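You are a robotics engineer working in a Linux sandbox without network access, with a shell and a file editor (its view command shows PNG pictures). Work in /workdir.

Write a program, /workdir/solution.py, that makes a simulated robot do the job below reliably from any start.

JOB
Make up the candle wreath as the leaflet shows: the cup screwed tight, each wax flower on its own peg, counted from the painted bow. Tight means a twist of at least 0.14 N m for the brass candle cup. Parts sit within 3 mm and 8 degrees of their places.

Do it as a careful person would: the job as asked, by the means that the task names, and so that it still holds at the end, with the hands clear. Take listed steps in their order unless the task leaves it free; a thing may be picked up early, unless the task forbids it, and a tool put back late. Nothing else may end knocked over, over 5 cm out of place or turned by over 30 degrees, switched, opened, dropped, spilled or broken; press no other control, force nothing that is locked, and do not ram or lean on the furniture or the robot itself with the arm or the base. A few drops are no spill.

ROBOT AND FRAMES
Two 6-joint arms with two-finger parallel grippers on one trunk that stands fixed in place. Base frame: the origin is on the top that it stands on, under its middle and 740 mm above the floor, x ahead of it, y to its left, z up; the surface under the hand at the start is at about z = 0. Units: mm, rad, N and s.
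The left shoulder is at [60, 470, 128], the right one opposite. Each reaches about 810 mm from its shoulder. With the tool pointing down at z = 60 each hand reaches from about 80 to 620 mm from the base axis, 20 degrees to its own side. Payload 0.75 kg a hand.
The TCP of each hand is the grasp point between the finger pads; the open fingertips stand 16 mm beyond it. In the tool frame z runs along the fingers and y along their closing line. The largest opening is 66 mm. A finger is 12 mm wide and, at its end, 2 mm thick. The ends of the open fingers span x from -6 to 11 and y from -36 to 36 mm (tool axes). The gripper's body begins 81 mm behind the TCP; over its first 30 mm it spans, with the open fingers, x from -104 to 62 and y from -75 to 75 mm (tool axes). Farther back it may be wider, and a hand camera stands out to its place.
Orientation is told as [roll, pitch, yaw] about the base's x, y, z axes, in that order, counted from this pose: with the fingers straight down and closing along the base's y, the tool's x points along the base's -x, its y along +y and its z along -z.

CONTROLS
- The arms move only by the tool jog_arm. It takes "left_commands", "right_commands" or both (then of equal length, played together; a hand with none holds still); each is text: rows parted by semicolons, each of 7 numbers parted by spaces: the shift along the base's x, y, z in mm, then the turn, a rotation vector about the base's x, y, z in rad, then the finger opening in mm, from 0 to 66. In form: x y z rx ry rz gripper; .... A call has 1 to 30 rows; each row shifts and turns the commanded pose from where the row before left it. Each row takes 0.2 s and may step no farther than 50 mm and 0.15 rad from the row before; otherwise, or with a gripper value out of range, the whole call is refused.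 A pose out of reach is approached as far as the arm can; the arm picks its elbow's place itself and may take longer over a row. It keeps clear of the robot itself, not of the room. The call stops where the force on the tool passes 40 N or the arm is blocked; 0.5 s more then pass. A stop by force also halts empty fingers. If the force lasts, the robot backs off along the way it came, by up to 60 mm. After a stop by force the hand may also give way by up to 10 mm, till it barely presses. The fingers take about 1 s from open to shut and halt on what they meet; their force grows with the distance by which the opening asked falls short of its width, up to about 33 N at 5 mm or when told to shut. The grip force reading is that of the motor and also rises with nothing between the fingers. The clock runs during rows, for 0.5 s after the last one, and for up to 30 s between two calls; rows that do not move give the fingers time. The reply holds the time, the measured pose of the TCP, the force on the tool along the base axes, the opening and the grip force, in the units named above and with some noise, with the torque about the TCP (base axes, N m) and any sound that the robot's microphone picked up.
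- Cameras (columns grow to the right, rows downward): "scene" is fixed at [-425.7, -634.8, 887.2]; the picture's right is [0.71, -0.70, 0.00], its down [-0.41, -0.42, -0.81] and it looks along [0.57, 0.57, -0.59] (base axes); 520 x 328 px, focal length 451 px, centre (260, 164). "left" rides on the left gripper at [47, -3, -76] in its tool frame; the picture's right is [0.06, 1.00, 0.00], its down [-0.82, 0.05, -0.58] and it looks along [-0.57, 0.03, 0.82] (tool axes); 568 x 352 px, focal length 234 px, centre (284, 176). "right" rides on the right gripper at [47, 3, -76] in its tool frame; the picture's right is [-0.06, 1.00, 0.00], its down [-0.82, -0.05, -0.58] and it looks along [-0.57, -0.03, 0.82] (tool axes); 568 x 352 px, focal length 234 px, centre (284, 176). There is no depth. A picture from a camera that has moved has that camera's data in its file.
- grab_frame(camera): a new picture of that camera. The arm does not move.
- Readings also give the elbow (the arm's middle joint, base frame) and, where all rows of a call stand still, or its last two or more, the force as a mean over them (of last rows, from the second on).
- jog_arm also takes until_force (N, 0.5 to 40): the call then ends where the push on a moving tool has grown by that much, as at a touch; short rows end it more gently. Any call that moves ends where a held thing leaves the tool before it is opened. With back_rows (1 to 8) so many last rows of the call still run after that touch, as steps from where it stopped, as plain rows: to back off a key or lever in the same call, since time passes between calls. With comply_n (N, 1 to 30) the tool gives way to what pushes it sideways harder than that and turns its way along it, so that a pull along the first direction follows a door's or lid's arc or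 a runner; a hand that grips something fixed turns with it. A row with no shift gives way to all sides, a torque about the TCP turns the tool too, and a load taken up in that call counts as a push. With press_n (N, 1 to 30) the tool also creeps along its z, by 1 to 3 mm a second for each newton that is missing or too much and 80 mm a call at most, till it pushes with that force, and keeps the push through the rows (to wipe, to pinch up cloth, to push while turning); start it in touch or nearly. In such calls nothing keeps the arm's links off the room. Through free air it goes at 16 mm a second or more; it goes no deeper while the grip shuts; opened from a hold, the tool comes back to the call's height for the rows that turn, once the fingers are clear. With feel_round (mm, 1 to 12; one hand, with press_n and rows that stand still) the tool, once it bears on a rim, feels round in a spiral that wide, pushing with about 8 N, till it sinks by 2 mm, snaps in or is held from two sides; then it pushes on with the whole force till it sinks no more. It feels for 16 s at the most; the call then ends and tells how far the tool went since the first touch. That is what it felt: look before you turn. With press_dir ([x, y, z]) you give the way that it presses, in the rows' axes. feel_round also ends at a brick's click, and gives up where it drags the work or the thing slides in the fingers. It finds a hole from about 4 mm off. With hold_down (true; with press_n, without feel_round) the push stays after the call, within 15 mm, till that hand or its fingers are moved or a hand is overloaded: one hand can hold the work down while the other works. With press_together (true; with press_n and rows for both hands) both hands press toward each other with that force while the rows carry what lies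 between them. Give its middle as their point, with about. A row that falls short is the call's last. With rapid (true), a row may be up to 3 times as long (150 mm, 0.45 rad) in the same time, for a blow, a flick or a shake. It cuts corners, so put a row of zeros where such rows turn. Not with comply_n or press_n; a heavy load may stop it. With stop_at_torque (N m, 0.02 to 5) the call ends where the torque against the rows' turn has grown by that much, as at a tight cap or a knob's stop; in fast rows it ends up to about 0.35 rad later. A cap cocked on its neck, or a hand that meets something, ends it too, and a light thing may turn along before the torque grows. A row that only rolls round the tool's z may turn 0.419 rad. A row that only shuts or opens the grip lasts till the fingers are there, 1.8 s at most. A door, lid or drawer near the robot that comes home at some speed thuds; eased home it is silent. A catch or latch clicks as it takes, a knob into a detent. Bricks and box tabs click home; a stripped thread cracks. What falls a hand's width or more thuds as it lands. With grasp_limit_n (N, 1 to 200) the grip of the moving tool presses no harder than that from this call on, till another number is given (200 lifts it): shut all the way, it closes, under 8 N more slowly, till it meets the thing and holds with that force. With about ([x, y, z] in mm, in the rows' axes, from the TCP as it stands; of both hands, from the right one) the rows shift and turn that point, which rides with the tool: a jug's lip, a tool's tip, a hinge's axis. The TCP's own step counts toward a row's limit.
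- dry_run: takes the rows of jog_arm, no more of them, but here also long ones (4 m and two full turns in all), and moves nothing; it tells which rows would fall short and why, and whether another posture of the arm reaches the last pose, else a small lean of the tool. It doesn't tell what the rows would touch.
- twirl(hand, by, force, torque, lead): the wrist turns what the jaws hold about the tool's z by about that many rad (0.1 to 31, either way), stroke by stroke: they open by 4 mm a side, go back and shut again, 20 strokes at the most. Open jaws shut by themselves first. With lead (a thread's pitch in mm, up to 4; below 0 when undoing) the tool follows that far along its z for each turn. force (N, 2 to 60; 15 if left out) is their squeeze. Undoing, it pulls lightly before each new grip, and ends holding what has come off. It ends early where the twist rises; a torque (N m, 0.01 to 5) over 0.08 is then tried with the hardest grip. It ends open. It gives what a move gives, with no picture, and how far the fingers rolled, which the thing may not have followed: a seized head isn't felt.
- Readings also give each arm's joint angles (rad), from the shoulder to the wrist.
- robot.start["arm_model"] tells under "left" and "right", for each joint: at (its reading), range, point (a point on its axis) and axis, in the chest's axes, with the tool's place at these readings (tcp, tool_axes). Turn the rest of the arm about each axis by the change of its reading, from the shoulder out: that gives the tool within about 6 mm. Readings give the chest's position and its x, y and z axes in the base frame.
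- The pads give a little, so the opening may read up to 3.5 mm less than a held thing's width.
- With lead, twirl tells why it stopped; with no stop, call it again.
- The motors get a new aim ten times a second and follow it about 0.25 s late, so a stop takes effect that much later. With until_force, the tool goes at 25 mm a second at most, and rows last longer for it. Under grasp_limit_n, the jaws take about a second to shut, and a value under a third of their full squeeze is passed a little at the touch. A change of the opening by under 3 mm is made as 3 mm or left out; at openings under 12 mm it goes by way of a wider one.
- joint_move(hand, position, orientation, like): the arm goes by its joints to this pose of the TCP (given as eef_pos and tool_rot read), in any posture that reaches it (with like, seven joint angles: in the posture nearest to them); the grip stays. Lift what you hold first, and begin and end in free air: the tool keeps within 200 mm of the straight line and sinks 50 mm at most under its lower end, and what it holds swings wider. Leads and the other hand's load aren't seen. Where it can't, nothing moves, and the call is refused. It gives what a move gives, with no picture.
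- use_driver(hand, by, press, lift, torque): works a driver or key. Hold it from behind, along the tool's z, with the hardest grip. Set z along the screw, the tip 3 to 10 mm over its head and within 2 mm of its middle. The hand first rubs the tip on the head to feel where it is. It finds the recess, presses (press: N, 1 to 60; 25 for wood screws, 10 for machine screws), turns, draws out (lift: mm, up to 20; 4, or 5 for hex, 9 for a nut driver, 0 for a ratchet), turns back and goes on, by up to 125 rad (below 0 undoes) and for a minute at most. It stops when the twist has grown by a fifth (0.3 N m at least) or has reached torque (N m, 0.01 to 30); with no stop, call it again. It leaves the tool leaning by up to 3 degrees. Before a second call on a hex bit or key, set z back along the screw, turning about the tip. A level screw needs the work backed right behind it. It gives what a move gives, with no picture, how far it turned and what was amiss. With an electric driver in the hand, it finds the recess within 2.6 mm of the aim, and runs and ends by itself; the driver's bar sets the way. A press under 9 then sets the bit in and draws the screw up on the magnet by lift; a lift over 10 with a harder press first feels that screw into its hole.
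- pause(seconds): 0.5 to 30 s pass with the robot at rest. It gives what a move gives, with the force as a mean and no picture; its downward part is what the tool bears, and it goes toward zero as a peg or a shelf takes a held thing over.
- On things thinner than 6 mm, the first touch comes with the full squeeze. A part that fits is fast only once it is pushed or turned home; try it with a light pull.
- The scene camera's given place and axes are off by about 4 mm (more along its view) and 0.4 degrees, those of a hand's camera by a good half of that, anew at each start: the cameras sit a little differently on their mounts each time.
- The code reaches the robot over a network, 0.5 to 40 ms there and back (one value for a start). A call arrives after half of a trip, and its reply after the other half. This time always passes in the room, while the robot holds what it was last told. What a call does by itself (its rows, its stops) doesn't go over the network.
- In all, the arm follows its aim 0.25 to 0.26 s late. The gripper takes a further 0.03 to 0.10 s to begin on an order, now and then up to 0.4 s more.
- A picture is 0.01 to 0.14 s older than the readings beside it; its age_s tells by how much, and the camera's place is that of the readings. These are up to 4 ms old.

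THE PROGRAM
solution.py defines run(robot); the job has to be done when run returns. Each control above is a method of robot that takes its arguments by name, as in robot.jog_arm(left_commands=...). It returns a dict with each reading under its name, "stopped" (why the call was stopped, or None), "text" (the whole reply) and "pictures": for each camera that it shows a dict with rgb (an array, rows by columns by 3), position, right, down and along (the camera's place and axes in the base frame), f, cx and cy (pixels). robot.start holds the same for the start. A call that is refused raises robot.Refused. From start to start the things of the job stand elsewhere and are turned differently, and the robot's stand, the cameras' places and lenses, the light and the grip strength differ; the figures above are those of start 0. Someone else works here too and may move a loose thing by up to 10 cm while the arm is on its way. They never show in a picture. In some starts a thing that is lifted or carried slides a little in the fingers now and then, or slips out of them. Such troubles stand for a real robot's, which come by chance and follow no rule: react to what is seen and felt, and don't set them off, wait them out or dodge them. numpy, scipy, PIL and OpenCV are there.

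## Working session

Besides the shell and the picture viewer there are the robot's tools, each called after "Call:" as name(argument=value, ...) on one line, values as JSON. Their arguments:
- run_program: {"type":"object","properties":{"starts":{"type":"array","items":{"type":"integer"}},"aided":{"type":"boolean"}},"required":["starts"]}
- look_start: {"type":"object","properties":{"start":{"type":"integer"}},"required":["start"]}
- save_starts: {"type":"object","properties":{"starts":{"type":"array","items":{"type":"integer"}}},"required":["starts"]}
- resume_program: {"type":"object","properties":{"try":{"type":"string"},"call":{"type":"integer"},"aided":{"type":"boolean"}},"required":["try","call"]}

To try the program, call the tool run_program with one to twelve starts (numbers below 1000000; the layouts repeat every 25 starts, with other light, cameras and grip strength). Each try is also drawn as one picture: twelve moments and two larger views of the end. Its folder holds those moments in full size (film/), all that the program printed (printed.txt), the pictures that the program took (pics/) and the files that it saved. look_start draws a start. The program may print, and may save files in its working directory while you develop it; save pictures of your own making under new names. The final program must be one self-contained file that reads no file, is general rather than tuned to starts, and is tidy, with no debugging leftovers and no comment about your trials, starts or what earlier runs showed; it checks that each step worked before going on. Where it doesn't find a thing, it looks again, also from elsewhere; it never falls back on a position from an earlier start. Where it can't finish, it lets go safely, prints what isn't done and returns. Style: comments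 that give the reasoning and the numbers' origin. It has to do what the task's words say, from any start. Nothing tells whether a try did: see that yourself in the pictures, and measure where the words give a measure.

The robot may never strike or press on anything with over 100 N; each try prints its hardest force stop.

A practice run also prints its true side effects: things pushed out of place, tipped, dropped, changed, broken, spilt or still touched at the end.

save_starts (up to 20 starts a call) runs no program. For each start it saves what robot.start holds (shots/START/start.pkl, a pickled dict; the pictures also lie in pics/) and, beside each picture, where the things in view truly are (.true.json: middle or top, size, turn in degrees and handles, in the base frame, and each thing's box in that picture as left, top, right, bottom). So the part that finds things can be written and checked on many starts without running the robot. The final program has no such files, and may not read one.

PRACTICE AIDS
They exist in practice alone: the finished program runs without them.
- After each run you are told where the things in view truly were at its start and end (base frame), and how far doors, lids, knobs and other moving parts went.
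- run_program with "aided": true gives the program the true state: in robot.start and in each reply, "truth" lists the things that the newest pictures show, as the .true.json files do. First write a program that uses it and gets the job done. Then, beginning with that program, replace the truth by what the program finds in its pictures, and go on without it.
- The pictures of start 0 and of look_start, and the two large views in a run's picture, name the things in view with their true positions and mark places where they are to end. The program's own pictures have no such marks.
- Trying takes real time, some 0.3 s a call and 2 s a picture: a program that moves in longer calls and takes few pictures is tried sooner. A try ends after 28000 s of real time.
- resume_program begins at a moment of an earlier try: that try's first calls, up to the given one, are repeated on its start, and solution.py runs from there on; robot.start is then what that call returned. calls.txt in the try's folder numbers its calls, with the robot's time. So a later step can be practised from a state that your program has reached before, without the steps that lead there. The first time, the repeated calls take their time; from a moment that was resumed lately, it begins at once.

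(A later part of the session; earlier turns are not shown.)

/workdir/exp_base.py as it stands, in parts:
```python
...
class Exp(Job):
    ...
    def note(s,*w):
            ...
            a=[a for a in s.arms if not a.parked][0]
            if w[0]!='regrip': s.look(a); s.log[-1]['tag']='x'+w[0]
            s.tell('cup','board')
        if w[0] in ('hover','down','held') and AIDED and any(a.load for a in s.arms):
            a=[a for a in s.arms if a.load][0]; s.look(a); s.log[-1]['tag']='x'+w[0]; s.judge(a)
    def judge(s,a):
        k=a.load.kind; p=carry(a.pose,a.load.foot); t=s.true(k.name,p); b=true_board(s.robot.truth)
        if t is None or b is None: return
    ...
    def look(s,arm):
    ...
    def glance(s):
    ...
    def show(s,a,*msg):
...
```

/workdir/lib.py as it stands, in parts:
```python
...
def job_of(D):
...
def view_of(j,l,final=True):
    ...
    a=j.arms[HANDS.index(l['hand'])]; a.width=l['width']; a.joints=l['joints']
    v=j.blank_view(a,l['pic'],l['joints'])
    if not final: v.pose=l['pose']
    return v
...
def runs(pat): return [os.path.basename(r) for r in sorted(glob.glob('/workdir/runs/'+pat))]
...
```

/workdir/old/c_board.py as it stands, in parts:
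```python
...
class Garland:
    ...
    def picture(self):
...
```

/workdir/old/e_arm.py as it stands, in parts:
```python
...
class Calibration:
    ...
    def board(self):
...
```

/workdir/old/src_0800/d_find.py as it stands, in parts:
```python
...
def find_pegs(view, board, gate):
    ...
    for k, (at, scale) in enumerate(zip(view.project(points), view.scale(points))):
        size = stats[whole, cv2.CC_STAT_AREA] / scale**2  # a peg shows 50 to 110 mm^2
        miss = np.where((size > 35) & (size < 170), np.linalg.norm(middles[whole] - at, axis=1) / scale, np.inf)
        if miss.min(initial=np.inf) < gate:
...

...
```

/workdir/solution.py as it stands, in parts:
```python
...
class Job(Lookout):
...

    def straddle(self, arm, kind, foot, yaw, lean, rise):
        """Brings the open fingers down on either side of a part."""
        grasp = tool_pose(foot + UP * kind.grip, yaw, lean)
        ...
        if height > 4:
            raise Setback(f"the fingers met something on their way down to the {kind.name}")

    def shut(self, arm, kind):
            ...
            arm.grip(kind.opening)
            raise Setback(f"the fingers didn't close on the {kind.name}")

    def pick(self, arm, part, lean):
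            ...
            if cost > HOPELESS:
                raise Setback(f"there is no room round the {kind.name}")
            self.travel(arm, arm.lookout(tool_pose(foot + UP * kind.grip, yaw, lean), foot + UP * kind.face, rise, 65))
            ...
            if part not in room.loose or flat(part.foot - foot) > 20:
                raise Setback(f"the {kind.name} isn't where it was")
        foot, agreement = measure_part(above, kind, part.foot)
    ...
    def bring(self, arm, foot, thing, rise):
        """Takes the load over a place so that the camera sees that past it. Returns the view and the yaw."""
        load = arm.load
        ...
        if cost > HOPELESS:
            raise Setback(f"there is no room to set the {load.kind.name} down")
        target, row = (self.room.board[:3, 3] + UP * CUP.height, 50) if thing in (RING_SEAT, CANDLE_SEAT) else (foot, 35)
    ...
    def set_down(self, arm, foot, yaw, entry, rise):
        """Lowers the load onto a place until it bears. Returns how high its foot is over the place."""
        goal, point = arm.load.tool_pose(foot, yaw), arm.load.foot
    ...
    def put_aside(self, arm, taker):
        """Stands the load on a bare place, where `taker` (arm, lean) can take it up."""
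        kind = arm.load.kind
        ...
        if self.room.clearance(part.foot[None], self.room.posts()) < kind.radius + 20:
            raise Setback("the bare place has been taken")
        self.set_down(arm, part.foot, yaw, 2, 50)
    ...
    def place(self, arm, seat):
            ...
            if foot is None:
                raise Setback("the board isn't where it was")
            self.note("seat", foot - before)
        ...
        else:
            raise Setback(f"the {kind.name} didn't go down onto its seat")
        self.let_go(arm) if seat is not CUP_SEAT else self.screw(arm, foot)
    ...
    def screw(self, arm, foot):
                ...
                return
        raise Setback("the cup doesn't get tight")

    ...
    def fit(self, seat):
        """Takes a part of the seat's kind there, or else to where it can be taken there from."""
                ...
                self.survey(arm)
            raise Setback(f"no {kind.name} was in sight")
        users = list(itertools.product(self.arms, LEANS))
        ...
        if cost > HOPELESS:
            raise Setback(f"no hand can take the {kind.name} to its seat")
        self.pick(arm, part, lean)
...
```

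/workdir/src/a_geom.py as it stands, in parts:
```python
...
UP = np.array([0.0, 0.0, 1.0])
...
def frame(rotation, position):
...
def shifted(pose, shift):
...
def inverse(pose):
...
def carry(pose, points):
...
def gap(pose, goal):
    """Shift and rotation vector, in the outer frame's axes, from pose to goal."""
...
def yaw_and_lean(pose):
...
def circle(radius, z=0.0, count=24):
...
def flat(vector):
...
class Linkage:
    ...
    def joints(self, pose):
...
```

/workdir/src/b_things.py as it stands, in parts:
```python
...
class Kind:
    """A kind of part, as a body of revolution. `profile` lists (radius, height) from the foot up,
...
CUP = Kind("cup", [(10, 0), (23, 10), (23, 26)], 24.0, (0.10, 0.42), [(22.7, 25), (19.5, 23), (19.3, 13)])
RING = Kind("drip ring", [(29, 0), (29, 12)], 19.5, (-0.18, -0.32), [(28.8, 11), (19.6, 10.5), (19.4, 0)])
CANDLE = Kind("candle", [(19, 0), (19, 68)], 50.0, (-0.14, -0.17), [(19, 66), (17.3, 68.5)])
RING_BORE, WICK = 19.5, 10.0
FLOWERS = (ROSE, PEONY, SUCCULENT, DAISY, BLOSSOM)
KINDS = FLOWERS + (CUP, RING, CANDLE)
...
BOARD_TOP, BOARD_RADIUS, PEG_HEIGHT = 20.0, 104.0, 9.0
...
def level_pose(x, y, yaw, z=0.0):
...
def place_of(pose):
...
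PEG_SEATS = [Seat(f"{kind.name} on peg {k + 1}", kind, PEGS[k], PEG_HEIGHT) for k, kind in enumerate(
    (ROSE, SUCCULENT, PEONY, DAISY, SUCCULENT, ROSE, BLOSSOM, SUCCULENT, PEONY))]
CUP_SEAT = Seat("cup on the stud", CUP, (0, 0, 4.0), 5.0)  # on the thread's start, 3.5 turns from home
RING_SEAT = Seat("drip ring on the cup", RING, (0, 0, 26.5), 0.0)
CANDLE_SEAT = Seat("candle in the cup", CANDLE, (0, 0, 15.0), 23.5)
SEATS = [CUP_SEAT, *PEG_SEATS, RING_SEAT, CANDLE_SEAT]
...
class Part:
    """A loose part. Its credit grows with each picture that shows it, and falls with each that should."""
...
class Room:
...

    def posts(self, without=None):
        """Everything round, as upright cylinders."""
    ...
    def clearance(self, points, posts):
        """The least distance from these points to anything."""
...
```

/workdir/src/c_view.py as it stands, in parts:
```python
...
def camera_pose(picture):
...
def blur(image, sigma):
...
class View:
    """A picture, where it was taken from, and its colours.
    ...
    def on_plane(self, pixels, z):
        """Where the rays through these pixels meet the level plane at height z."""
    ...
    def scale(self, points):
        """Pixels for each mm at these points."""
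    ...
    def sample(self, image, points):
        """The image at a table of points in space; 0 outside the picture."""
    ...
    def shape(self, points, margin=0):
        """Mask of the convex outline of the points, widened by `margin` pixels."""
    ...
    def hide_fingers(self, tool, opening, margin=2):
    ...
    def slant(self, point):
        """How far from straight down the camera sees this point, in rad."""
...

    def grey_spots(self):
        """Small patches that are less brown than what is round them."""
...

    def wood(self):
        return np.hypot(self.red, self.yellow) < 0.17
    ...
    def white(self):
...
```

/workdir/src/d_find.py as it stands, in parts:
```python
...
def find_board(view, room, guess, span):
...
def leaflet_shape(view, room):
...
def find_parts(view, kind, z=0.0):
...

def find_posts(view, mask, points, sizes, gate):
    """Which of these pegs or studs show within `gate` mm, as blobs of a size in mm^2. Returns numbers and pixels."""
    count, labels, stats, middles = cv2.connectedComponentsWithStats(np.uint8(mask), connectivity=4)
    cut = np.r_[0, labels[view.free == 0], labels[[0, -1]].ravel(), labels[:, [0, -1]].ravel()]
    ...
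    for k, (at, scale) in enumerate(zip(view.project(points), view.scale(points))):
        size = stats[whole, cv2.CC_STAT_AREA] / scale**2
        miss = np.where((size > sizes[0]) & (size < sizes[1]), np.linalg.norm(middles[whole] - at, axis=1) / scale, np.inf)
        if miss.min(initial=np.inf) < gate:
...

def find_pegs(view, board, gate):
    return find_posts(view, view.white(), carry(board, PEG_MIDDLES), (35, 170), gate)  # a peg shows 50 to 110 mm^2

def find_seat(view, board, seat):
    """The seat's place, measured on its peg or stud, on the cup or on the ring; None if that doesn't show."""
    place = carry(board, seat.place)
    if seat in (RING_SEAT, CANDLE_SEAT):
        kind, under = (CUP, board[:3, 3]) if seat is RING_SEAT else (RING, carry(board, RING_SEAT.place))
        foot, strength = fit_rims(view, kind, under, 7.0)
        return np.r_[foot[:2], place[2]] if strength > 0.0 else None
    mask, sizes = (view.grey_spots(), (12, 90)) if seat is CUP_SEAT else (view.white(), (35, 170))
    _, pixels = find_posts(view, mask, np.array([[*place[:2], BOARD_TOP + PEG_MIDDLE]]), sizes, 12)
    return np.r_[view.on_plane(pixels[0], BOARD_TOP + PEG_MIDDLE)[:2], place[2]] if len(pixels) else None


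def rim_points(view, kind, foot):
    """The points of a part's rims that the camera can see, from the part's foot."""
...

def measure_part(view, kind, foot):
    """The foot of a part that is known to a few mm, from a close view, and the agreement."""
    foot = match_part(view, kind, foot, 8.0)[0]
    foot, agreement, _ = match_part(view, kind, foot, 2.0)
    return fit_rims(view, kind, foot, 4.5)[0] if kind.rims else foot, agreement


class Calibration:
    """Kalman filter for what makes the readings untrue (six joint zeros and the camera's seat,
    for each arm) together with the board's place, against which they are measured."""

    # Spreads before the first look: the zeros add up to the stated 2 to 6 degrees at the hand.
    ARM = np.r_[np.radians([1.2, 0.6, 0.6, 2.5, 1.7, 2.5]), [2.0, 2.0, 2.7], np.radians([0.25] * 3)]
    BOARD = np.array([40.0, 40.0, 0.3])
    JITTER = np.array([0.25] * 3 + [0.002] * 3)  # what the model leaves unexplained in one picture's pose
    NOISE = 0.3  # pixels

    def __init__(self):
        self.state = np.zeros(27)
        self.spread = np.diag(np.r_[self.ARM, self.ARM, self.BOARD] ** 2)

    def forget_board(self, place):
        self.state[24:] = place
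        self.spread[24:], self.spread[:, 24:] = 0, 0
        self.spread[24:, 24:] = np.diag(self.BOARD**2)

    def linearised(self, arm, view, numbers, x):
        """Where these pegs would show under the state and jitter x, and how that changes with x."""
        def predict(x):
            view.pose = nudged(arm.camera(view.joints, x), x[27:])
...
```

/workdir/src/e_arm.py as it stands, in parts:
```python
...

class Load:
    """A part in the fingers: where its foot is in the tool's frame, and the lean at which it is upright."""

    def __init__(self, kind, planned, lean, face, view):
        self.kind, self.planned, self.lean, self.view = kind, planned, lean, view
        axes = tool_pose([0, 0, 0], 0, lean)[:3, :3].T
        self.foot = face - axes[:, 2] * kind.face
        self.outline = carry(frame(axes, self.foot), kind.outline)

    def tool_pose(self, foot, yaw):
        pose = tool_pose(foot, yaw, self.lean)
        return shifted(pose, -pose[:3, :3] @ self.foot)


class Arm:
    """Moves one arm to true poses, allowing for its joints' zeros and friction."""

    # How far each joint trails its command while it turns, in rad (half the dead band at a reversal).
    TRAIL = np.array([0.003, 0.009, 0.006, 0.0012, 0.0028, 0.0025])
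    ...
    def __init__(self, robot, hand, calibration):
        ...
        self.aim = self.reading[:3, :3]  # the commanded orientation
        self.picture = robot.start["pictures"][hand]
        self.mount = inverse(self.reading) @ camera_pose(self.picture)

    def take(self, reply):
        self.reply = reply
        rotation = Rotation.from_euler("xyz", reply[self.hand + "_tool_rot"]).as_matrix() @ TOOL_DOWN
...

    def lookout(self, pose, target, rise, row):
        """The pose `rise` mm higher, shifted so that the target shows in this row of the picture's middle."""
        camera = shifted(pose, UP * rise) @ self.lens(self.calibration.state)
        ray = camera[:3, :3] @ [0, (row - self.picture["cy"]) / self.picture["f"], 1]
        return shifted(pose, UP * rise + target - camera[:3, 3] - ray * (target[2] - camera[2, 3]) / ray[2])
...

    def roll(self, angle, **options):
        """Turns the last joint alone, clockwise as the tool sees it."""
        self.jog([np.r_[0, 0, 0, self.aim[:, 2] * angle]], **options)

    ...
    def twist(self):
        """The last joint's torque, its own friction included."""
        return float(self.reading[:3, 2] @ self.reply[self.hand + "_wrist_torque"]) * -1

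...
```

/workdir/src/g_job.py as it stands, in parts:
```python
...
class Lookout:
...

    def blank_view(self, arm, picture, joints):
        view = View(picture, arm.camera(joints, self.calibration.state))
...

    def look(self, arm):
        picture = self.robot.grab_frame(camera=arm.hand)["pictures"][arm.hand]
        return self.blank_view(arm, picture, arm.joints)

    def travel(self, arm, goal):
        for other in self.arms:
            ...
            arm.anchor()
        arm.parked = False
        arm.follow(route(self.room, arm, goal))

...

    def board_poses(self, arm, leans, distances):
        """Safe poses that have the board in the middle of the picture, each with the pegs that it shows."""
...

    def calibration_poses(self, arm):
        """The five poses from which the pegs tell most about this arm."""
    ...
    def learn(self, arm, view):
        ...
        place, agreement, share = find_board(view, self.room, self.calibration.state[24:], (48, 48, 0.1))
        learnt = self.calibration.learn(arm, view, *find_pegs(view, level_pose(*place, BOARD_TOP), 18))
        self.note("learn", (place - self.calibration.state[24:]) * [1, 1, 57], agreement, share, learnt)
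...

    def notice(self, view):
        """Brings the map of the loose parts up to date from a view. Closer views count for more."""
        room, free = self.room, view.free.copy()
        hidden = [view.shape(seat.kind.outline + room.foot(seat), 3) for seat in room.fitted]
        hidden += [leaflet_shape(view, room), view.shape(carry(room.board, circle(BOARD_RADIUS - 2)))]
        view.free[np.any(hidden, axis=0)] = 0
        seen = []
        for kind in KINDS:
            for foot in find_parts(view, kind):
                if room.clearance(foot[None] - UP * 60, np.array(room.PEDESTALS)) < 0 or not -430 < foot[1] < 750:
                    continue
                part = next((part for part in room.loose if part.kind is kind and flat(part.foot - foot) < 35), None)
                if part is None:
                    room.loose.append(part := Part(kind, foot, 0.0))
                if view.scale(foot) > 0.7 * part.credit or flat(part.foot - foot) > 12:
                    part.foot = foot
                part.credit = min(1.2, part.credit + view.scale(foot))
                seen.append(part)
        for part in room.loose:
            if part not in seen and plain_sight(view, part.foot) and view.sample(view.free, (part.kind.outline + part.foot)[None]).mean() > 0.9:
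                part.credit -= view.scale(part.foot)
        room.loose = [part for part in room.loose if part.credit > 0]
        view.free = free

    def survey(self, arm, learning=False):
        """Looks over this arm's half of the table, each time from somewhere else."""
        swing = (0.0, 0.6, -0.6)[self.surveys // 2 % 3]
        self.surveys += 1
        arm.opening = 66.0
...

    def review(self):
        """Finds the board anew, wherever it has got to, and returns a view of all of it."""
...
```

View /workdir/v/a.png

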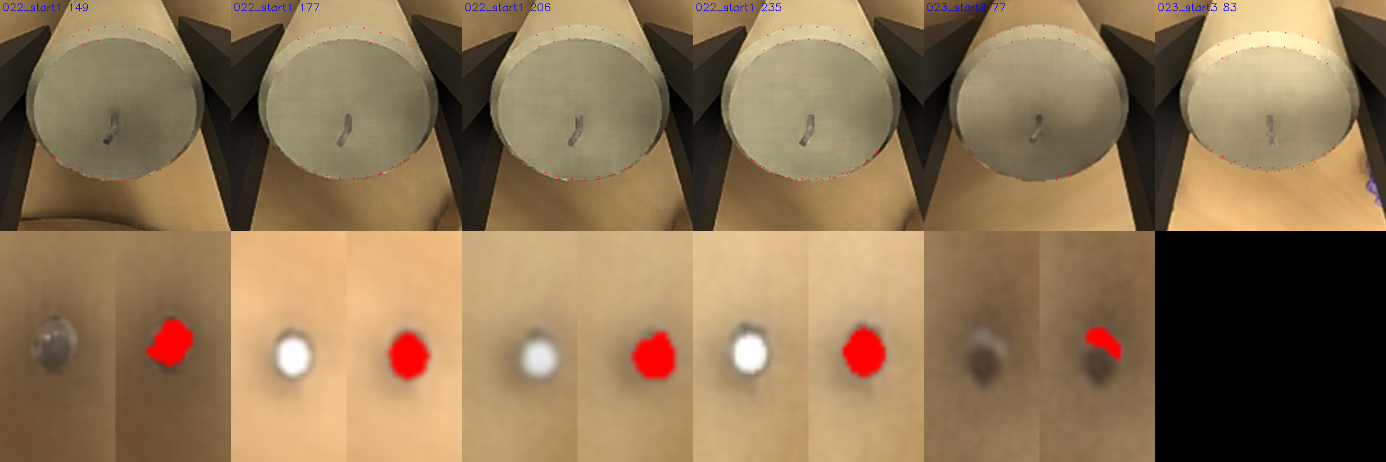

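```bash
cd /workdir && python3 - <<'EOF'
p='src/c_view.py'; s=open(p).read()
a=s.index('    def grey_spots'); b=s.index('    def wood(')
s=s[:a]+s[b:]
open(p,'w').write(s)
p='src/b_things.py'; s=open(p).read()
s=s.replace("RING_BORE, WICK","STUD = Kind(\"stud\", [(3, 0), (3, 9)], 0.0, (0, 0), [(2.8, 8)])\nRING_BORE, WICK")
open(p,'w').write(s)
p='src/d_find.py'; s=open(p).read()
a=s.index('def find_seat('); b=s.index('def rim_points')
s=s[:a]+'''def find_seat(view, board, seat):
    """The seat's place, measured on what takes the part: peg, stud, cup or ring. None if that doesn't show."""
    place = carry(board, seat.place)
    if seat in PEG_SEATS:
        _, pixels = find_posts(view, view.white(), place[None] + UP * PEG_MIDDLE, 12)
        return view.on_plane(pixels[0], place[2] + PEG_MIDDLE) - UP * PEG_MIDDLE if len(pixels) else None
    kind, height = {CUP_SEAT: (STUD, 0), RING_SEAT: (CUP, 0), CANDLE_SEAT: (RING, RING_SEAT.place[2])}[seat]
    foot, strength = fit_rims(view, kind, board[:3, 3] + UP * height, 9.0)
    return np.r_[foot[:2], place[2]] if strength > 0.5 else None


'''+s[b:]
s=s.replace("def find_posts(view, mask, points, sizes, gate):","def find_posts(view, mask, points, gate):")
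s=s.replace("Which of these pegs or studs show within `gate` mm, as blobs of a size in mm^2.","Which of the pegs at these points show as white blobs within `gate` mm.")
s=s.replace("(size > sizes[0]) & (size < sizes[1])","(size > 35) & (size < 170)")
s=s.replace("size = stats[whole, cv2.CC_STAT_AREA] / scale**2","size = stats[whole, cv2.CC_STAT_AREA] / scale**2  # a peg shows 50 to 110 mm^2")
s=s.replace("def find_posts(view, mask, points, gate):","def find_pegs(view, points, gate):").replace("np.uint8(mask), connectivity=4","np.uint8(view.white()), connectivity=4")
a=s.index('def find_pegs(view, board'); b=s.index('def find_seat')
s=s[:a]+s[b:]
s=s.replace("find_posts(view, view.white(), place","find_pegs(view, place")
a=s.index('def measure_part'); b=s.index('class Calibration')
s=s[:a]+'''def measure_part(view, kind, foot):
    """The foot of a part that is known to a few mm, from a close view, and how well it agrees."""
    if kind.rims:
        return fit_rims(view, kind, foot, 7.0)
    return match_part(view, kind, match_part(view, kind, foot, 8.0)[0], 2.0)[:2]


def measure_in_depth(view, kind, foot):
    """The same for a turned part between the fingers, where the size of its rims tells its height too."""
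    ray = foot + UP * kind.face - view.pose[:3, 3]
    for depths, span in ((np.arange(-8, 9, 2), 5.0), (np.arange(-1.5, 1.6, 0.5), 1.0)):
        foot, strength = max((fit_rims(view, kind, foot + ray * depth / ray[2], span) for depth in depths), key=lambda fit: fit[1])
    return foot, strength


def find_slide(before, after, points):
    """How many pixels the load (its outline as points in `after`) has shifted between two
    pictures of the camera that rides with it, and how alike it still looks (1 at best)."""
    inside = after.shape(points) & (before.free > 0)
    inside = cv2.erode(np.uint8(inside), np.ones((7, 7)))
    x, y, width, height = cv2.boundingRect(inside)
    detail = [view.light - blur(view.light, 4) for view in (before, after)]
    likeness = cv2.matchTemplate(np.pad(detail[1], 20)[y:y + height + 40, x:x + width + 40], detail[0][y:y + height, x:x + width],
                                 cv2.TM_CCOEFF_NORMED, mask=inside[y:y + height, x:x + width])
    _, best, _, at = cv2.minMaxLoc(likeness)
    return np.array(at) - 20, best


'''+s[b:]
open(p,'w').write(s)

p='src/e_arm.py'; s=open(p).read()
a=s.index('class Load:'); b=s.index('class Arm:')
s=s[:a]+'''class Load:
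    """A part in the fingers, and the seat that it is meant for. It is measured while it still stands:
    that gives its foot in the tool's frame, and the tool's lean at which it is upright."""

    def __init__(self, seat, planned, view, foot):
        self.seat, self.kind, self.planned, self.view = seat, seat.kind, planned, view
        self.lean = yaw_and_lean(view.tool)[1]
        axes = tool_pose([0, 0, 0], 0, self.lean)[:3, :3].T  # on lifting, it lines up with the pads
        self.foot = carry(inverse(view.tool), foot + UP * self.kind.face) - axes[:, 2] * self.kind.face
        self.outline = carry(frame(axes, self.foot), self.kind.outline)
        self.trusted = True

    def tool_pose(self, foot, yaw):
        pose = tool_pose(foot, yaw, self.lean)
        return shifted(pose, -pose[:3, :3] @ self.foot)


'''+s[b:]
s=s.replace('''    def roll(self, angle, **options):
        """Turns the last joint alone, clockwise as the tool sees it."""
        self.jog([np.r_[0, 0, 0, self.aim[:, 2] * angle]], **options)''','''    def roll(self, angle):
        """A row that turns the last joint alone, clockwise as the tool sees it."""
        return np.r_[0, 0, 0, self.aim[:, 2] * angle]''')
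s=s.replace('return float(self.reading[:3, 2] @ self.reply[self.hand + "_wrist_torque"]) * -1','return -float(self.reading[:3, 2] @ self.reply[self.hand + "_wrist_torque"])')
open(p,'w').write(s)

p='src/g_job.py'; s=open(p).read()
a=s.index('    def board_poses'); b=s.index('    def calibration_poses')
s=s[:a]+'''    def poses_over(self, arm, point, leans, distances):
        """Safe poses that have this point in the middle of the picture."""
        posts = self.room.posts()
        for yaw, lean, distance in itertools.product(np.linspace(-2.6, 2.6, 9), leans, distances):
            pose = tool_pose([0, 0, 0], arm.heading(point) + yaw, lean)
            camera = pose @ arm.mount
            pose = shifted(pose, point - camera[:3, 3] - camera[:3, 2] * distance)
            pose = shifted(pose, UP * max(0, self.room.cruise + 19 - carry(pose, arm.shape)[:, 2].min()))
            pose = arm.within_reach(pose, 575)
            # Before calibration the hand may be 30 mm from where it is read.
            if arm.strain(pose) < 0.7 and self.room.clearance(arm.points(pose, arm.shape), posts) > 30:
                yield pose

    def board_poses(self, arm, leans, distances):
        """Poses over the board, each with the view that it would give and the pegs in that."""
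        for pose in self.poses_over(arm, self.room.board[:3, 3], leans, distances):
            view = self.foresee(arm, pose)
            numbers = np.flatnonzero(view.sample(view.free, carry(self.room.board, PEG_MIDDLES)[None])[0] > 0.9)
            if len(numbers) > 5:
                yield pose, view, numbers

    def foresee(self, arm, pose):
        view = arm.blank
        view.pose, view.joints = pose @ arm.mount, arm.link.joints(pose) - arm.zeros
        return view

'''+s[b:]
a=s.index('    def blank_view'); b=s.index('    def travel')
s=s[:a]+'''    def look(self, arm):
        return arm.view(self.robot.grab_frame(camera=arm.hand)["pictures"][arm.hand])

'''+s[b:]
s=s.replace("*find_pegs(view, level_pose(*place, BOARD_TOP), 18))","*find_pegs(view, carry(level_pose(*place, BOARD_TOP), PEG_MIDDLES), 18))")
s=s.replace('''        arm.parked = False
        arm.follow(route''','''        arm.parked = False
        arm.follow(route''')
a=s.index('    def notice('); b=s.index('    def survey')
s=s[:a]+'''    def notice(self, view):
        """Brings the map of the loose parts up to date from a view. Closer views count for more."""
        room, free, seen = self.room, view.free, []
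        fitted = [view.shape(seat.kind.outline + room.foot(seat), 3) for seat in room.fitted]
        view.free = unhidden = free * ~np.any(fitted + [leaflet_shape(view, room)], axis=0)
        for kind in KINDS:
            view.free = unhidden * ~view.shape(carry(room.board, circle(BOARD_RADIUS - 2)))
            seen += [self.enter(kind, foot, view.scale(foot)) for foot in find_parts(view, kind, 0.0) if room.on_table(foot)]
            view.free = unhidden
            if room.missing(kind) or any(part.kind is kind and part.foot[2] > 0 for part in room.loose):
                seen += [self.enter(kind, foot, view.scale(foot)) for foot in find_parts(view, kind, BOARD_TOP)
                         if flat(foot - room.board[:3, 3]) < BOARD_RADIUS - 5]
        for part in room.loose:
            if part not in seen and plain_sight(view, part.foot) and view.sample(unhidden, (part.kind.outline + part.foot)[None]).mean() > 0.9:
                part.credit -= view.scale(part.foot)
        room.loose = [part for part in room.loose if part.credit > 0]
        view.free = free

    def enter(self, kind, foot, weight):
        part = next((part for part in self.room.loose if part.kind is kind and flat(part.foot - foot) < 35), None)
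        if part is None:
            self.room.loose.append(part := Part(kind, foot, 0.0))
        if weight > 0.7 * part.credit or flat(part.foot - foot) > 12:
            part.foot = foot
        part.credit = min(1.2, part.credit + weight)
        return part

'''+s[b:]
a=s.index('    def review(')
s=s[:a]+'''    def looker(self, point):
        """The arm that best looks at a point; the one that is out already is preferred."""
        arm = min(self.arms, key=lambda arm: flat(point - arm.link.shoulder) + 100 * arm.parked + 150 * bool(arm.load))
        arm.opening = 0.0 if arm.load else 66.0
        return arm

    def search(self, point):
        """Looks round a place from two sides."""
        arm = self.looker(point)
        poses = list(self.poses_over(arm, point, (-0.4,), (290,)))
        for pose in poses[len(poses) // 4::len(poses) // 2 + 1]:
            self.travel(arm, pose)
            self.notice(self.look(arm))

    def review(self):
        """Finds the board anew, wherever it has got to, and returns a view of all of it."""
        for attempt in range(6):
            middle = self.room.board[:3, 3]
            arm = self.looker(middle)
            options = [(len(numbers) - view.slant(middle) - 0.3 * abs(arm.polar(pose)[3] - arm.polar(arm.pose)[3] - attempt), pose)
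                       for pose, view, numbers in self.board_poses(arm, (-0.45, -0.3, 0), (290,))]
            if options:
                self.travel(arm, max(options, key=lambda option: option[0])[1])
                view = self.look(arm)
                place, agreement, share = find_board(view, self.room, place_of(self.room.board), (120, 120, np.pi))
                self.note("review", place * [1, 1, 57.3], agreement, share)
                if agreement > 0.5:
                    self.room.board = level_pose(*place, BOARD_TOP)
                    if share > 0.9 - 0.05 * attempt:
                        self.notice(view)
                        return view
                    continue
            self.glance()
        raise Setback("the board isn't to be found")
'''
open(p,'w').write(s)

p='src/e_arm.py'; s=open(p).read()
s=s.replace('''        self.picture = robot.start["pictures"][hand]
        self.mount = inverse(self.reading) @ camera_pose(self.picture)
''','''        picture = robot.start["pictures"][hand]
        self.mount = inverse(self.reading) @ camera_pose(picture)
        self.blank = View(picture, self.mount)  # to foresee what a pose will show past the open fingers
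        self.blank.hide_fingers(np.eye(4), 66, margin=8)
''')
s=s.replace('''    def lookout(self, pose''','''    def view(self, picture):
        """A picture from this hand's camera as it stands, with the fingers and the load masked."""
        view = View(picture, self.camera(self.joints, self.calibration.state))
        view.joints, view.tool = self.joints, self.pose
        view.hide_fingers(view.tool, self.width)
        if self.load:
            view.free[view.shape(carry(view.tool, self.load.outline), 7)] = 0
        return view

    def lookout(self, pose''')
s=s.replace('''(row - self.picture["cy"]) / self.picture["f"]''','''(row - self.blank.middle[1]) / self.blank.focal''')
open(p,'w').write(s)

p='src/b_things.py'; s=open(p).read()
s=s.replace('''    def posts(self''','''    def wanted(self, kind):
        return sum(seat.kind is kind and seat not in self.fitted for seat in SEATS)

    def missing(self, kind):
        return self.wanted(kind) > sum(part.kind is kind for part in self.loose)

    def on_table(self, foot):
        """On the part of the table that is kept clear for work, and not on the robot."""
        return -430 < foot[1] < 750 and self.clearance(foot[None] - UP * 60, np.array(self.PEDESTALS)) > 0

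    def posts(self''')
open(p,'w').write(s)
EOF
cat > src/h_work.py <<'EOF'


# ------------------------------------------------------------------ the job

class Job(Lookout):
    def __init__(self, robot):
        super().__init__(robot)
        self.users = list(itertools.product(self.arms, LEANS))
        self.tight = False
        self.wound = 0.0  # how far the cup has been turned on its thread, in rad
        self.idling = []  # the wrist's torque while the cup ran freely
        self.setbacks = dict.fromkeys(SEATS, 0)

    # ---- taking up

    def straddle(self, arm, kind, foot, yaw, lean, rise):
        """Brings the open fingers down on either side of a part."""
        grasp = tool_pose(foot + UP * kind.grip, yaw, lean)
        arm.move_over(grasp, rise)
        height = arm.lower(grasp, (0, 0, 0), 1.2)
        self.note("straddle", -arm.miss(grasp), gap(arm.pose, grasp)[3:] * 57)
        if height > 6:  # the table may be met that much early; a part's top is higher
            raise Setback(f"the fingers met something on their way down to the {kind.name}")

    def shut(self, arm, kind):
        arm.grip(0)
        if not arm.holds(kind):
            arm.grip(kind.opening)
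            raise Setback(f"the fingers didn't close on the {kind.name}")

    def pick(self, arm, part, lean, seat):
        room, kind = self.room, part.kind
        arm.opening = kind.opening
        # The first look is from a height that is safe whatever has been moved, the second from close by.
        for rise, row in ((room.cruise + 16 - kind.grip, 85), (LOOK_RISE + 4 * (kind is CANDLE), 65)):
            foot = part.foot
            cost, yaw = stance(room, arm, foot, kind, lean, part)
            if cost > HOPELESS:
                raise Setback(f"there is no room round the {kind.name}")
            self.travel(arm, arm.lookout(tool_pose(foot + UP * kind.grip, yaw, lean), foot + UP * kind.face, rise, row))
            above = self.look(arm)
            self.notice(above)
            self.note("above", cost, part.foot - foot, part.credit)
            if flat(part.foot - foot) > 15:
                raise Setback(f"the {kind.name} isn't where it was")
        foot, agreement = measure_part(above, kind, part.foot)
        if agreement < 0.5:
            raise Setback(f"the {kind.name} isn't where it was")
        self.straddle(arm, kind, foot, yaw, lean, rise)

        # The arm's height may be a few mm out. Two sights from different sides tell by how much;
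        # after that, one slanting sight tells where the shut fingers have pushed the part.
        beside = self.look(arm)
        seeming, agreement = (measure_in_depth if kind.rims else measure_part)(beside, kind, foot)
        if not kind.rims:
            slopes = [ray / ray[2] for ray in (foot + UP * kind.face - view.pose[:3, 3] for view in (above, beside))]
            apart = slopes[1] - slopes[0]
            seeming = foot + slopes[0] * np.clip((foot - seeming) @ apart / (apart @ apart), -6, 6)
        self.note("beside", seeming - foot, agreement)
        if agreement < 0.45:
            raise Setback(f"the {kind.name} isn't between the fingers")
        height = foot[2] + (seeming[2] - foot[2]) * (1.0 if kind.rims else 0.6)  # a flower's is only good to 2 mm
        arm.lower(tool_pose(np.r_[seeming[:2], height + kind.grip], yaw, lean), (0, 0, 0), 3.0)
        self.shut(arm, kind)
        held = self.look(arm)
        seeming, agreement = measure_part(held, kind, seeming)
        arm.load = Load(seat, lean, held, np.r_[seeming[:2], height])
        self.note("held", arm.load.foot, agreement, arm.width)
        room.loose = [other for other in room.loose if other is not part]

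    def placing_costs(self, seat):
        """For each (arm, lean) the cost of setting the part down, and the cost from which on it is better
        handed over by way of the table: a second grasp is worth avoiding, but not at any price."""
        costs = {user: stance(self.room, user[0], self.room.foot(seat), seat.kind, user[1], seat)[0] for user in self.users}
        return costs, min(costs.values()) + 3

    def fetch(self, seat):
        """Takes up a part for this seat."""
        room, kind = self.room, seat.kind
        parts = sorted((part for part in room.loose if part.kind is kind), key=lambda part: -part.credit)[:room.wanted(kind)]
        if not parts:
            for arm in self.arms:
                self.survey(arm)
            raise Setback(f"no {kind.name} was in sight")
        placing, relay = self.placing_costs(seat)
        cost, part, (arm, lean) = min(
            ((stance(room, user[0], part.foot, kind, user[1], part)[0] + min(placing[user], relay), part, user)
             for part in parts for user in self.users), key=lambda plan: plan[0])
        self.note("PLAN", seat.name, arm.hand, lean, cost, "direct" if placing[arm, lean] <= relay else "relay")
        self.scene = part.foot
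        if cost > HOPELESS:
            raise Setback(f"no hand can take the {kind.name} to its seat")
        self.pick(arm, part, lean, seat)

    # ---- setting down

    def check_load(self, arm):
        """Looks, and tells whether the load still sits in the fingers as it did."""
        load = arm.load
        if not arm.holds(load.kind):
            raise Setback(f"the {load.kind.name} has slipped out")
        view = self.look(arm)
        shift, likeness = find_slide(load.view, view, carry(view.tool, load.outline))
        self.note("slide", shift, likeness, arm.width)
        return view

    def bring(self, arm, foot, thing, rise):
        """Takes the load over a place so that the camera sees that past it. Returns the view and the yaw."""
        load = arm.load
        cost, yaw = stance(self.room, arm, foot, load.kind, load.planned, thing)
        if cost > HOPELESS:
            raise Setback(f"there is no room to set the {load.kind.name} down")
        target, row = (self.room.board[:3, 3] + UP * CUP.height, 50) if thing in (RING_SEAT, CANDLE_SEAT) else (foot, 35)
        self.travel(arm, arm.lookout(load.tool_pose(foot, yaw), target, rise, row))
        return self.check_load(arm), yaw

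    def set_down(self, arm, foot, yaw, entry, rise):
        """Lowers the load onto a place until it bears. Returns how high its foot is over the place."""
        goal, point = arm.load.tool_pose(foot, yaw), arm.load.foot
        arm.move_over(goal, rise)
        arm.lower(goal, point, entry + 1)  # from there on a correction would drag the work
        self.note("hover", -arm.miss(goal, point), gap(arm.pose, goal)[3:] * 57)
        arm.bear(3)
        self.note("down", -arm.miss(goal, point))
        self.check_load(arm)
        return -arm.miss(goal, point)[2]

    def let_go(self, arm):
        kind, arm.load = arm.load.kind, None
        arm.grip(kind.release)

    def put_aside(self, arm, taker):
        """Stands the load on a bare place, where `taker` (arm, lean) can take it up."""
        kind = arm.load.kind
        part = Part(kind, free_spot(self.room, kind, [(arm, arm.load.planned), taker]))
        view, yaw = self.bring(arm, part.foot, part, self.room.cruise)
        self.notice(view)
        if self.room.clearance(part.foot[None], self.room.posts()) < kind.radius + 20:
            raise Setback("the bare place has been taken")
        self.set_down(arm, part.foot, yaw, 2, 50)
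        self.let_go(arm)
        self.room.loose.append(part)

    def place(self, arm, seat):
        room, kind = self.room, seat.kind
        foot, rise = room.foot(seat), LOOK_RISE + 4 if seat is not CUP_SEAT else 45
        for _ in range(3):
            view, yaw = self.bring(arm, foot, seat, rise)
            place, agreement, share = find_board(view, room, place_of(room.board), (16, 16, 0))
            self.note("board", place - place_of(room.board), agreement, share)
            before, foot = foot, find_seat(view, level_pose(*place, BOARD_TOP), seat) if agreement > 0.4 else None
            if foot is None:
                raise Setback("the board isn't where it was")
            self.note("seat", foot - before)
            room.board = shifted(room.board, foot - room.foot(seat))
            if flat(foot - before) < 6:
                break
        # Where it bears on a rim instead of going in, it is lifted and tried a little to each side.
        for offset in [np.zeros(3), np.zeros(3), *circle(1.8, 0, 6)[[0, 3, 1, 4, 2, 5]]]:
            height = self.set_down(arm, foot + offset, yaw, seat.entry, rise)
            if height < 3.5:
                break
            rise = seat.entry + 25
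        else:
            arm.load.trusted = False
            raise Setback(f"the {kind.name} didn't go down onto its seat")
        room.fitted.append(seat)
        if seat is CUP_SEAT:
            arm.load, self.wound = None, 0.0
            self.screw(arm, holding=True)
        else:
            self.let_go(arm)

    def deliver(self, arm):
        """Takes the load to its seat, or else to where it can be taken there from."""
        load = arm.load
        placing, relay = self.placing_costs(load.seat)
        self.scene = self.room.foot(load.seat)
        if load.trusted and placing[arm, load.planned] <= relay:
            self.place(arm, load.seat)
            self.inspect()
        else:
            self.put_aside(arm, min(placing, key=placing.get))

    # ---- screwing

    def regrip(self, arm, roll):
        """Lets go of the cup, winds the wrist back to `roll` and takes the cup again where it now stands."""
        foot = self.room.board[:3, 3] + UP * max(0.0, CUP_SEAT.place[2] - self.wound / (2 * np.pi))  # 1 mm a turn
        yaw = arm.heading(foot) - roll
        arm.grip(66)
        if flat(arm.pose[:3, 3] - foot) < 15:
            arm.move(shifted(arm.pose, UP * 30))
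        else:
            self.travel(arm, tool_pose(foot + UP * (CUP.grip + 30), yaw))
        arm.move_over(tool_pose(foot + UP * CUP.grip, yaw), 30)
        seen, agreement = measure_part(self.look(arm), CUP, foot)
        self.note("regrip", seen - foot, agreement)
        if agreement < 0.9:
            raise Setback("the cup isn't where it was")
        self.room.board = shifted(self.room.board, seen - foot)
        self.straddle(arm, CUP, seen, yaw, 0, 30)
        self.shut(arm, CUP)

    def stroke(self, arm):
        """Turns the cup on as far as the wrist goes. True if it meets resistance before that.
        A light push keeps the board from turning along."""
        while (left := STROKE - arm.joints[5]) > 0.1:
            step = 0.145 if self.wound < 22 else 0.06  # slowly over the last of the thread's four turns
            before = arm.joints[5]
            try:
                arm.jog([arm.roll(step)] * min(18, round(left / step)), press_n=2, press_dir=[0, 0, -1], stop_at_torque=0.08)
                self.idling.append(arm.twist)
            except Setback:
                return True
            finally:
                self.wound += arm.joints[5] - before
        return False

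    def tighten(self, arm):
        """Turns on in small steps, bearing down on the board, until the twist is well over what is asked.
        The reading scatters by 0.04 N m, so three in a row are averaged."""
        twists = []
        arm.press(6, 6, hold_down=True)
        for _ in range(20):
            arm.press(6, 4, arm.roll(0.025), hold_down=True)
            twists.append(arm.twist - np.median(self.idling or [0.1]))
            self.note("tighten", arm.joints[5], twists[-1], arm.pose[2, 3])
            if len(twists) > 2 and np.mean(twists[-3:]) > 0.22:
                return arm.pose[2, 3] > BOARD_TOP + 18  # fingertips that rub on the board would add to the twist
        return False

    def screw(self, arm, holding):
        for _ in range(8):
            if not holding:
                self.regrip(arm, -STROKE)
            resisted, holding = self.stroke(arm), False
            self.note("stroke", self.wound, resisted, arm.pose[:3, 3] - self.room.board[:3, 3], np.array(self.idling[-2:]))
            if resisted:
                self.regrip(arm, -1.0)
                self.tight = self.tighten(arm)
                if self.tight:
                    return arm.grip(66)
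        raise Setback("the cup doesn't get tight")

    # ---- checking and going on

    def inspect(self):
        """Checks that each part that was fitted is on its seat. One that isn't counts as loose again."""
        view = self.review()
        for seat in list(self.room.fitted):
            foot = self.room.foot(seat)
            seen, agreement = measure_part(view, seat.kind, foot)
            self.note("inspect", seat.name, seen - foot, agreement, match_part(view, seat.kind, foot)[2])

    def next_seat(self):
        """The leaflet's order; of the flowers, those far from the arms first, while there is most room."""
        for stage in ([CUP_SEAT], PEG_SEATS, [RING_SEAT], [CANDLE_SEAT]):
            left = [seat for seat in stage if seat not in self.room.fitted or seat is CUP_SEAT and not self.tight]
            if left:
                return max(left, key=lambda seat: (-self.setbacks[seat], min(
                    flat(self.room.foot(seat) - arm.link.shoulder) for arm in self.arms)))

    def recover(self):
        """After a setback: lets go of what isn't a load, and looks at what has become of things."""
        for arm in self.arms:
            if arm.load and not arm.holds(arm.load.kind):
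                arm.load, self.scene = None, arm.pose[:3, 3] * [1, 1, 0]
            if arm.opening == 0 and not arm.load:
                arm.grip(min(66.0, arm.width + 12))
        if flat(self.scene - self.room.board[:3, 3]) > BOARD_RADIUS:
            self.search(self.scene)
        self.inspect()

    def work(self):
        for arm in self.arms:
            self.calibrate(arm)
            self.survey(arm, learning=True)
        self.note('map',[(p.kind.name,p.foot[:2].round(),round(p.credit,1)) for p in self.room.loose])
        troubled = False
        for _ in range(120):
            holder = next((arm for arm in self.arms if arm.load), None)
            seat = holder.load.seat if holder else self.next_seat()
            if seat is None or self.setbacks[seat] > 7:
                return
            try:
                if troubled:
                    self.recover()
                elif holder:
                    self.deliver(holder)
                elif seat in self.room.fitted:
                    placing, _ = self.placing_costs(seat)
                    self.screw(min(placing, key=placing.get)[0], holding=False)
                else:
                    self.fetch(seat)
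                troubled = False
            except Setback as setback:
                self.note("SETBACK", setback)
                print(f"{seat.name}: {setback}")
                self.setbacks[seat] += 1
                troubled = True
EOF
cat > exp.py <<'EOF'
def experiment(x):
    x.work()
    for a in x.arms: x.park(a)
EOF
python3 - <<'EOF'
p='/workdir/lib.py'; s=open(p).read()
s=s.replace("    v=j.blank_view(a,l['pic'],l['joints'])\n    if not final: v.pose=l['pose']","    j.calibration.state=l['state']; v=a.view(l['pic'])\n    if not final: v.pose=l['pose']\n    if l.get('load') and final: v.free[v.shape(carry(v.tool,l['load']['outline']),7)]=0")
open(p,'w').write(s)
p='/workdir/exp_base.py'; s=open(p).read()
s=s.replace("a=[a for a in s.arms if a.load][0]; s.look(a); s.log[-1]['tag']='x'+w[0]; s.judge(a)","a=[a for a in s.arms if a.load][0]\n            if w[0]=='hover': s.robot.grab_frame(camera=a.hand)\n            s.judge(a)")
s=s.replace("if w[0] in ('hover','down','held')","if w[0] in ('hover','slide','held')")
s=s.replace("if w[0]!='regrip': s.look(a); s.log[-1]['tag']='x'+w[0]","if w[0]!='regrip': s.robot.grab_frame(camera=a.hand)")
open(p,'w').write(s)
EOF
cat > t28.py <<'EOF'
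from lib import *
for run in ['022_start1']+runs('023*'):
    D=load(run); L=D['log']; j=job_of(D)
    for i,l in enumerate(L):
        if 'held' in l['tag'].split() and L[i+1].get('load') and L[i+1]['load']['kind'] in('cup','drip ring','candle'):
            kind=[k for k in KINDS if k.name==L[i+1]['load']['kind']][0]
            foot=min([np.array(q[1]) for q in l['loose'] if q[0]==kind.name],key=lambda f:flat(f-l['tool'][:3,3]))
            foot,s=fit_rims(view_of(j,L[i-2]),kind,foot,7); t=time.time()
            f2,s2=measure_in_depth(view_of(j,L[i-1]),kind,foot)
            print(run[4:],kind.name[:4],f'{s:.2f}',f2-foot,f'{s2:.2f} {time.time()-t:.1f}s')
        if 'board' in l['tag'].split() and l['load'] and l['load']['kind']=='cup':
            v=view_of(j,l); f,s=fit_rims(v,STUD,l['board'][:3,3],9); print('   stud',f-l['board'][:3,3],round(s,2),round(fit_rims(v,STUD,l['board'][:3,3]+20*v.tool[:3,1]*[1,1,0],9)[1],2))
EOF
python3 t28.py; sh mk.sh
```

```text
start1 cup 1.48 [0.06 0.25 0.  ] 1.33 0.1s
   stud [0.31 0.31 0.  ] 0.63 0.15
start1 drip 1.58 [-0.1  -0.52 -0.5 ] 1.51 0.1s
start1 cand 0.91 [-0.1   0.74  0.5 ] 0.86 0.1s
start1 cand 0.93 [0.04 0.17 1.  ] 0.93 0.1s
start1 cand 0.93 [0.23 0.39 1.  ] 0.91 0.1s
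start1 cand 0.94 [0.5  0.66 0.5 ] 0.93 0.1s
start2 cup 1.39 [ 0.21 -0.14  0.5 ] 1.29 0.1s
   stud [-1.06  0.5   0.  ] 1.07 0.1
start2 drip 1.44 [-0.95 -0.31  2.  ] 1.48 0.1s
start2 cand 0.87 [-0.27  0.34  0.5 ] 0.78 0.1s
start3 cup 1.12 [ 0.06 -0.38  0.  ] 1.20 0.1s
   stud [-3.    0.12  0.  ] 1.08 0.15
start3 drip 1.47 [-0.35 -0.17  0.5 ] 1.42 0.1s
start3 cand 0.81 [0.33 0.63 0.5 ] 0.70 0.1s
start3 cand 0.78 [ 0.57 -0.47  1.  ] 0.73 0.1s
start5 cup 1.20 [ 0.12 -1.29  3.  ] 1.26 0.1s
start5 cup 1.26 [ 0.14 -0.8   0.5 ] 1.35 0.1s
   stud [ 0.31 -0.19  0.  ] 1.11 0.14
start5 drip 1.53 [-0.94 -0.    1.5 ] 1.43 0.1s
start5 cand 0.60 [-2.21 -1.18  3.5 ] 0.60 0.1s
start6 cup 1.30 [ 0.54  0.39 -0.5 ] 1.12 0.1s
   stud [-0.38 -0.62  0.  ] 0.79 0.19
start6 drip 1.58 [-0.54  0.    1.  ] 1.42 0.1s
start6 cand 0.80 [0.3  0.55 0.5 ] 0.68 0.1s
```

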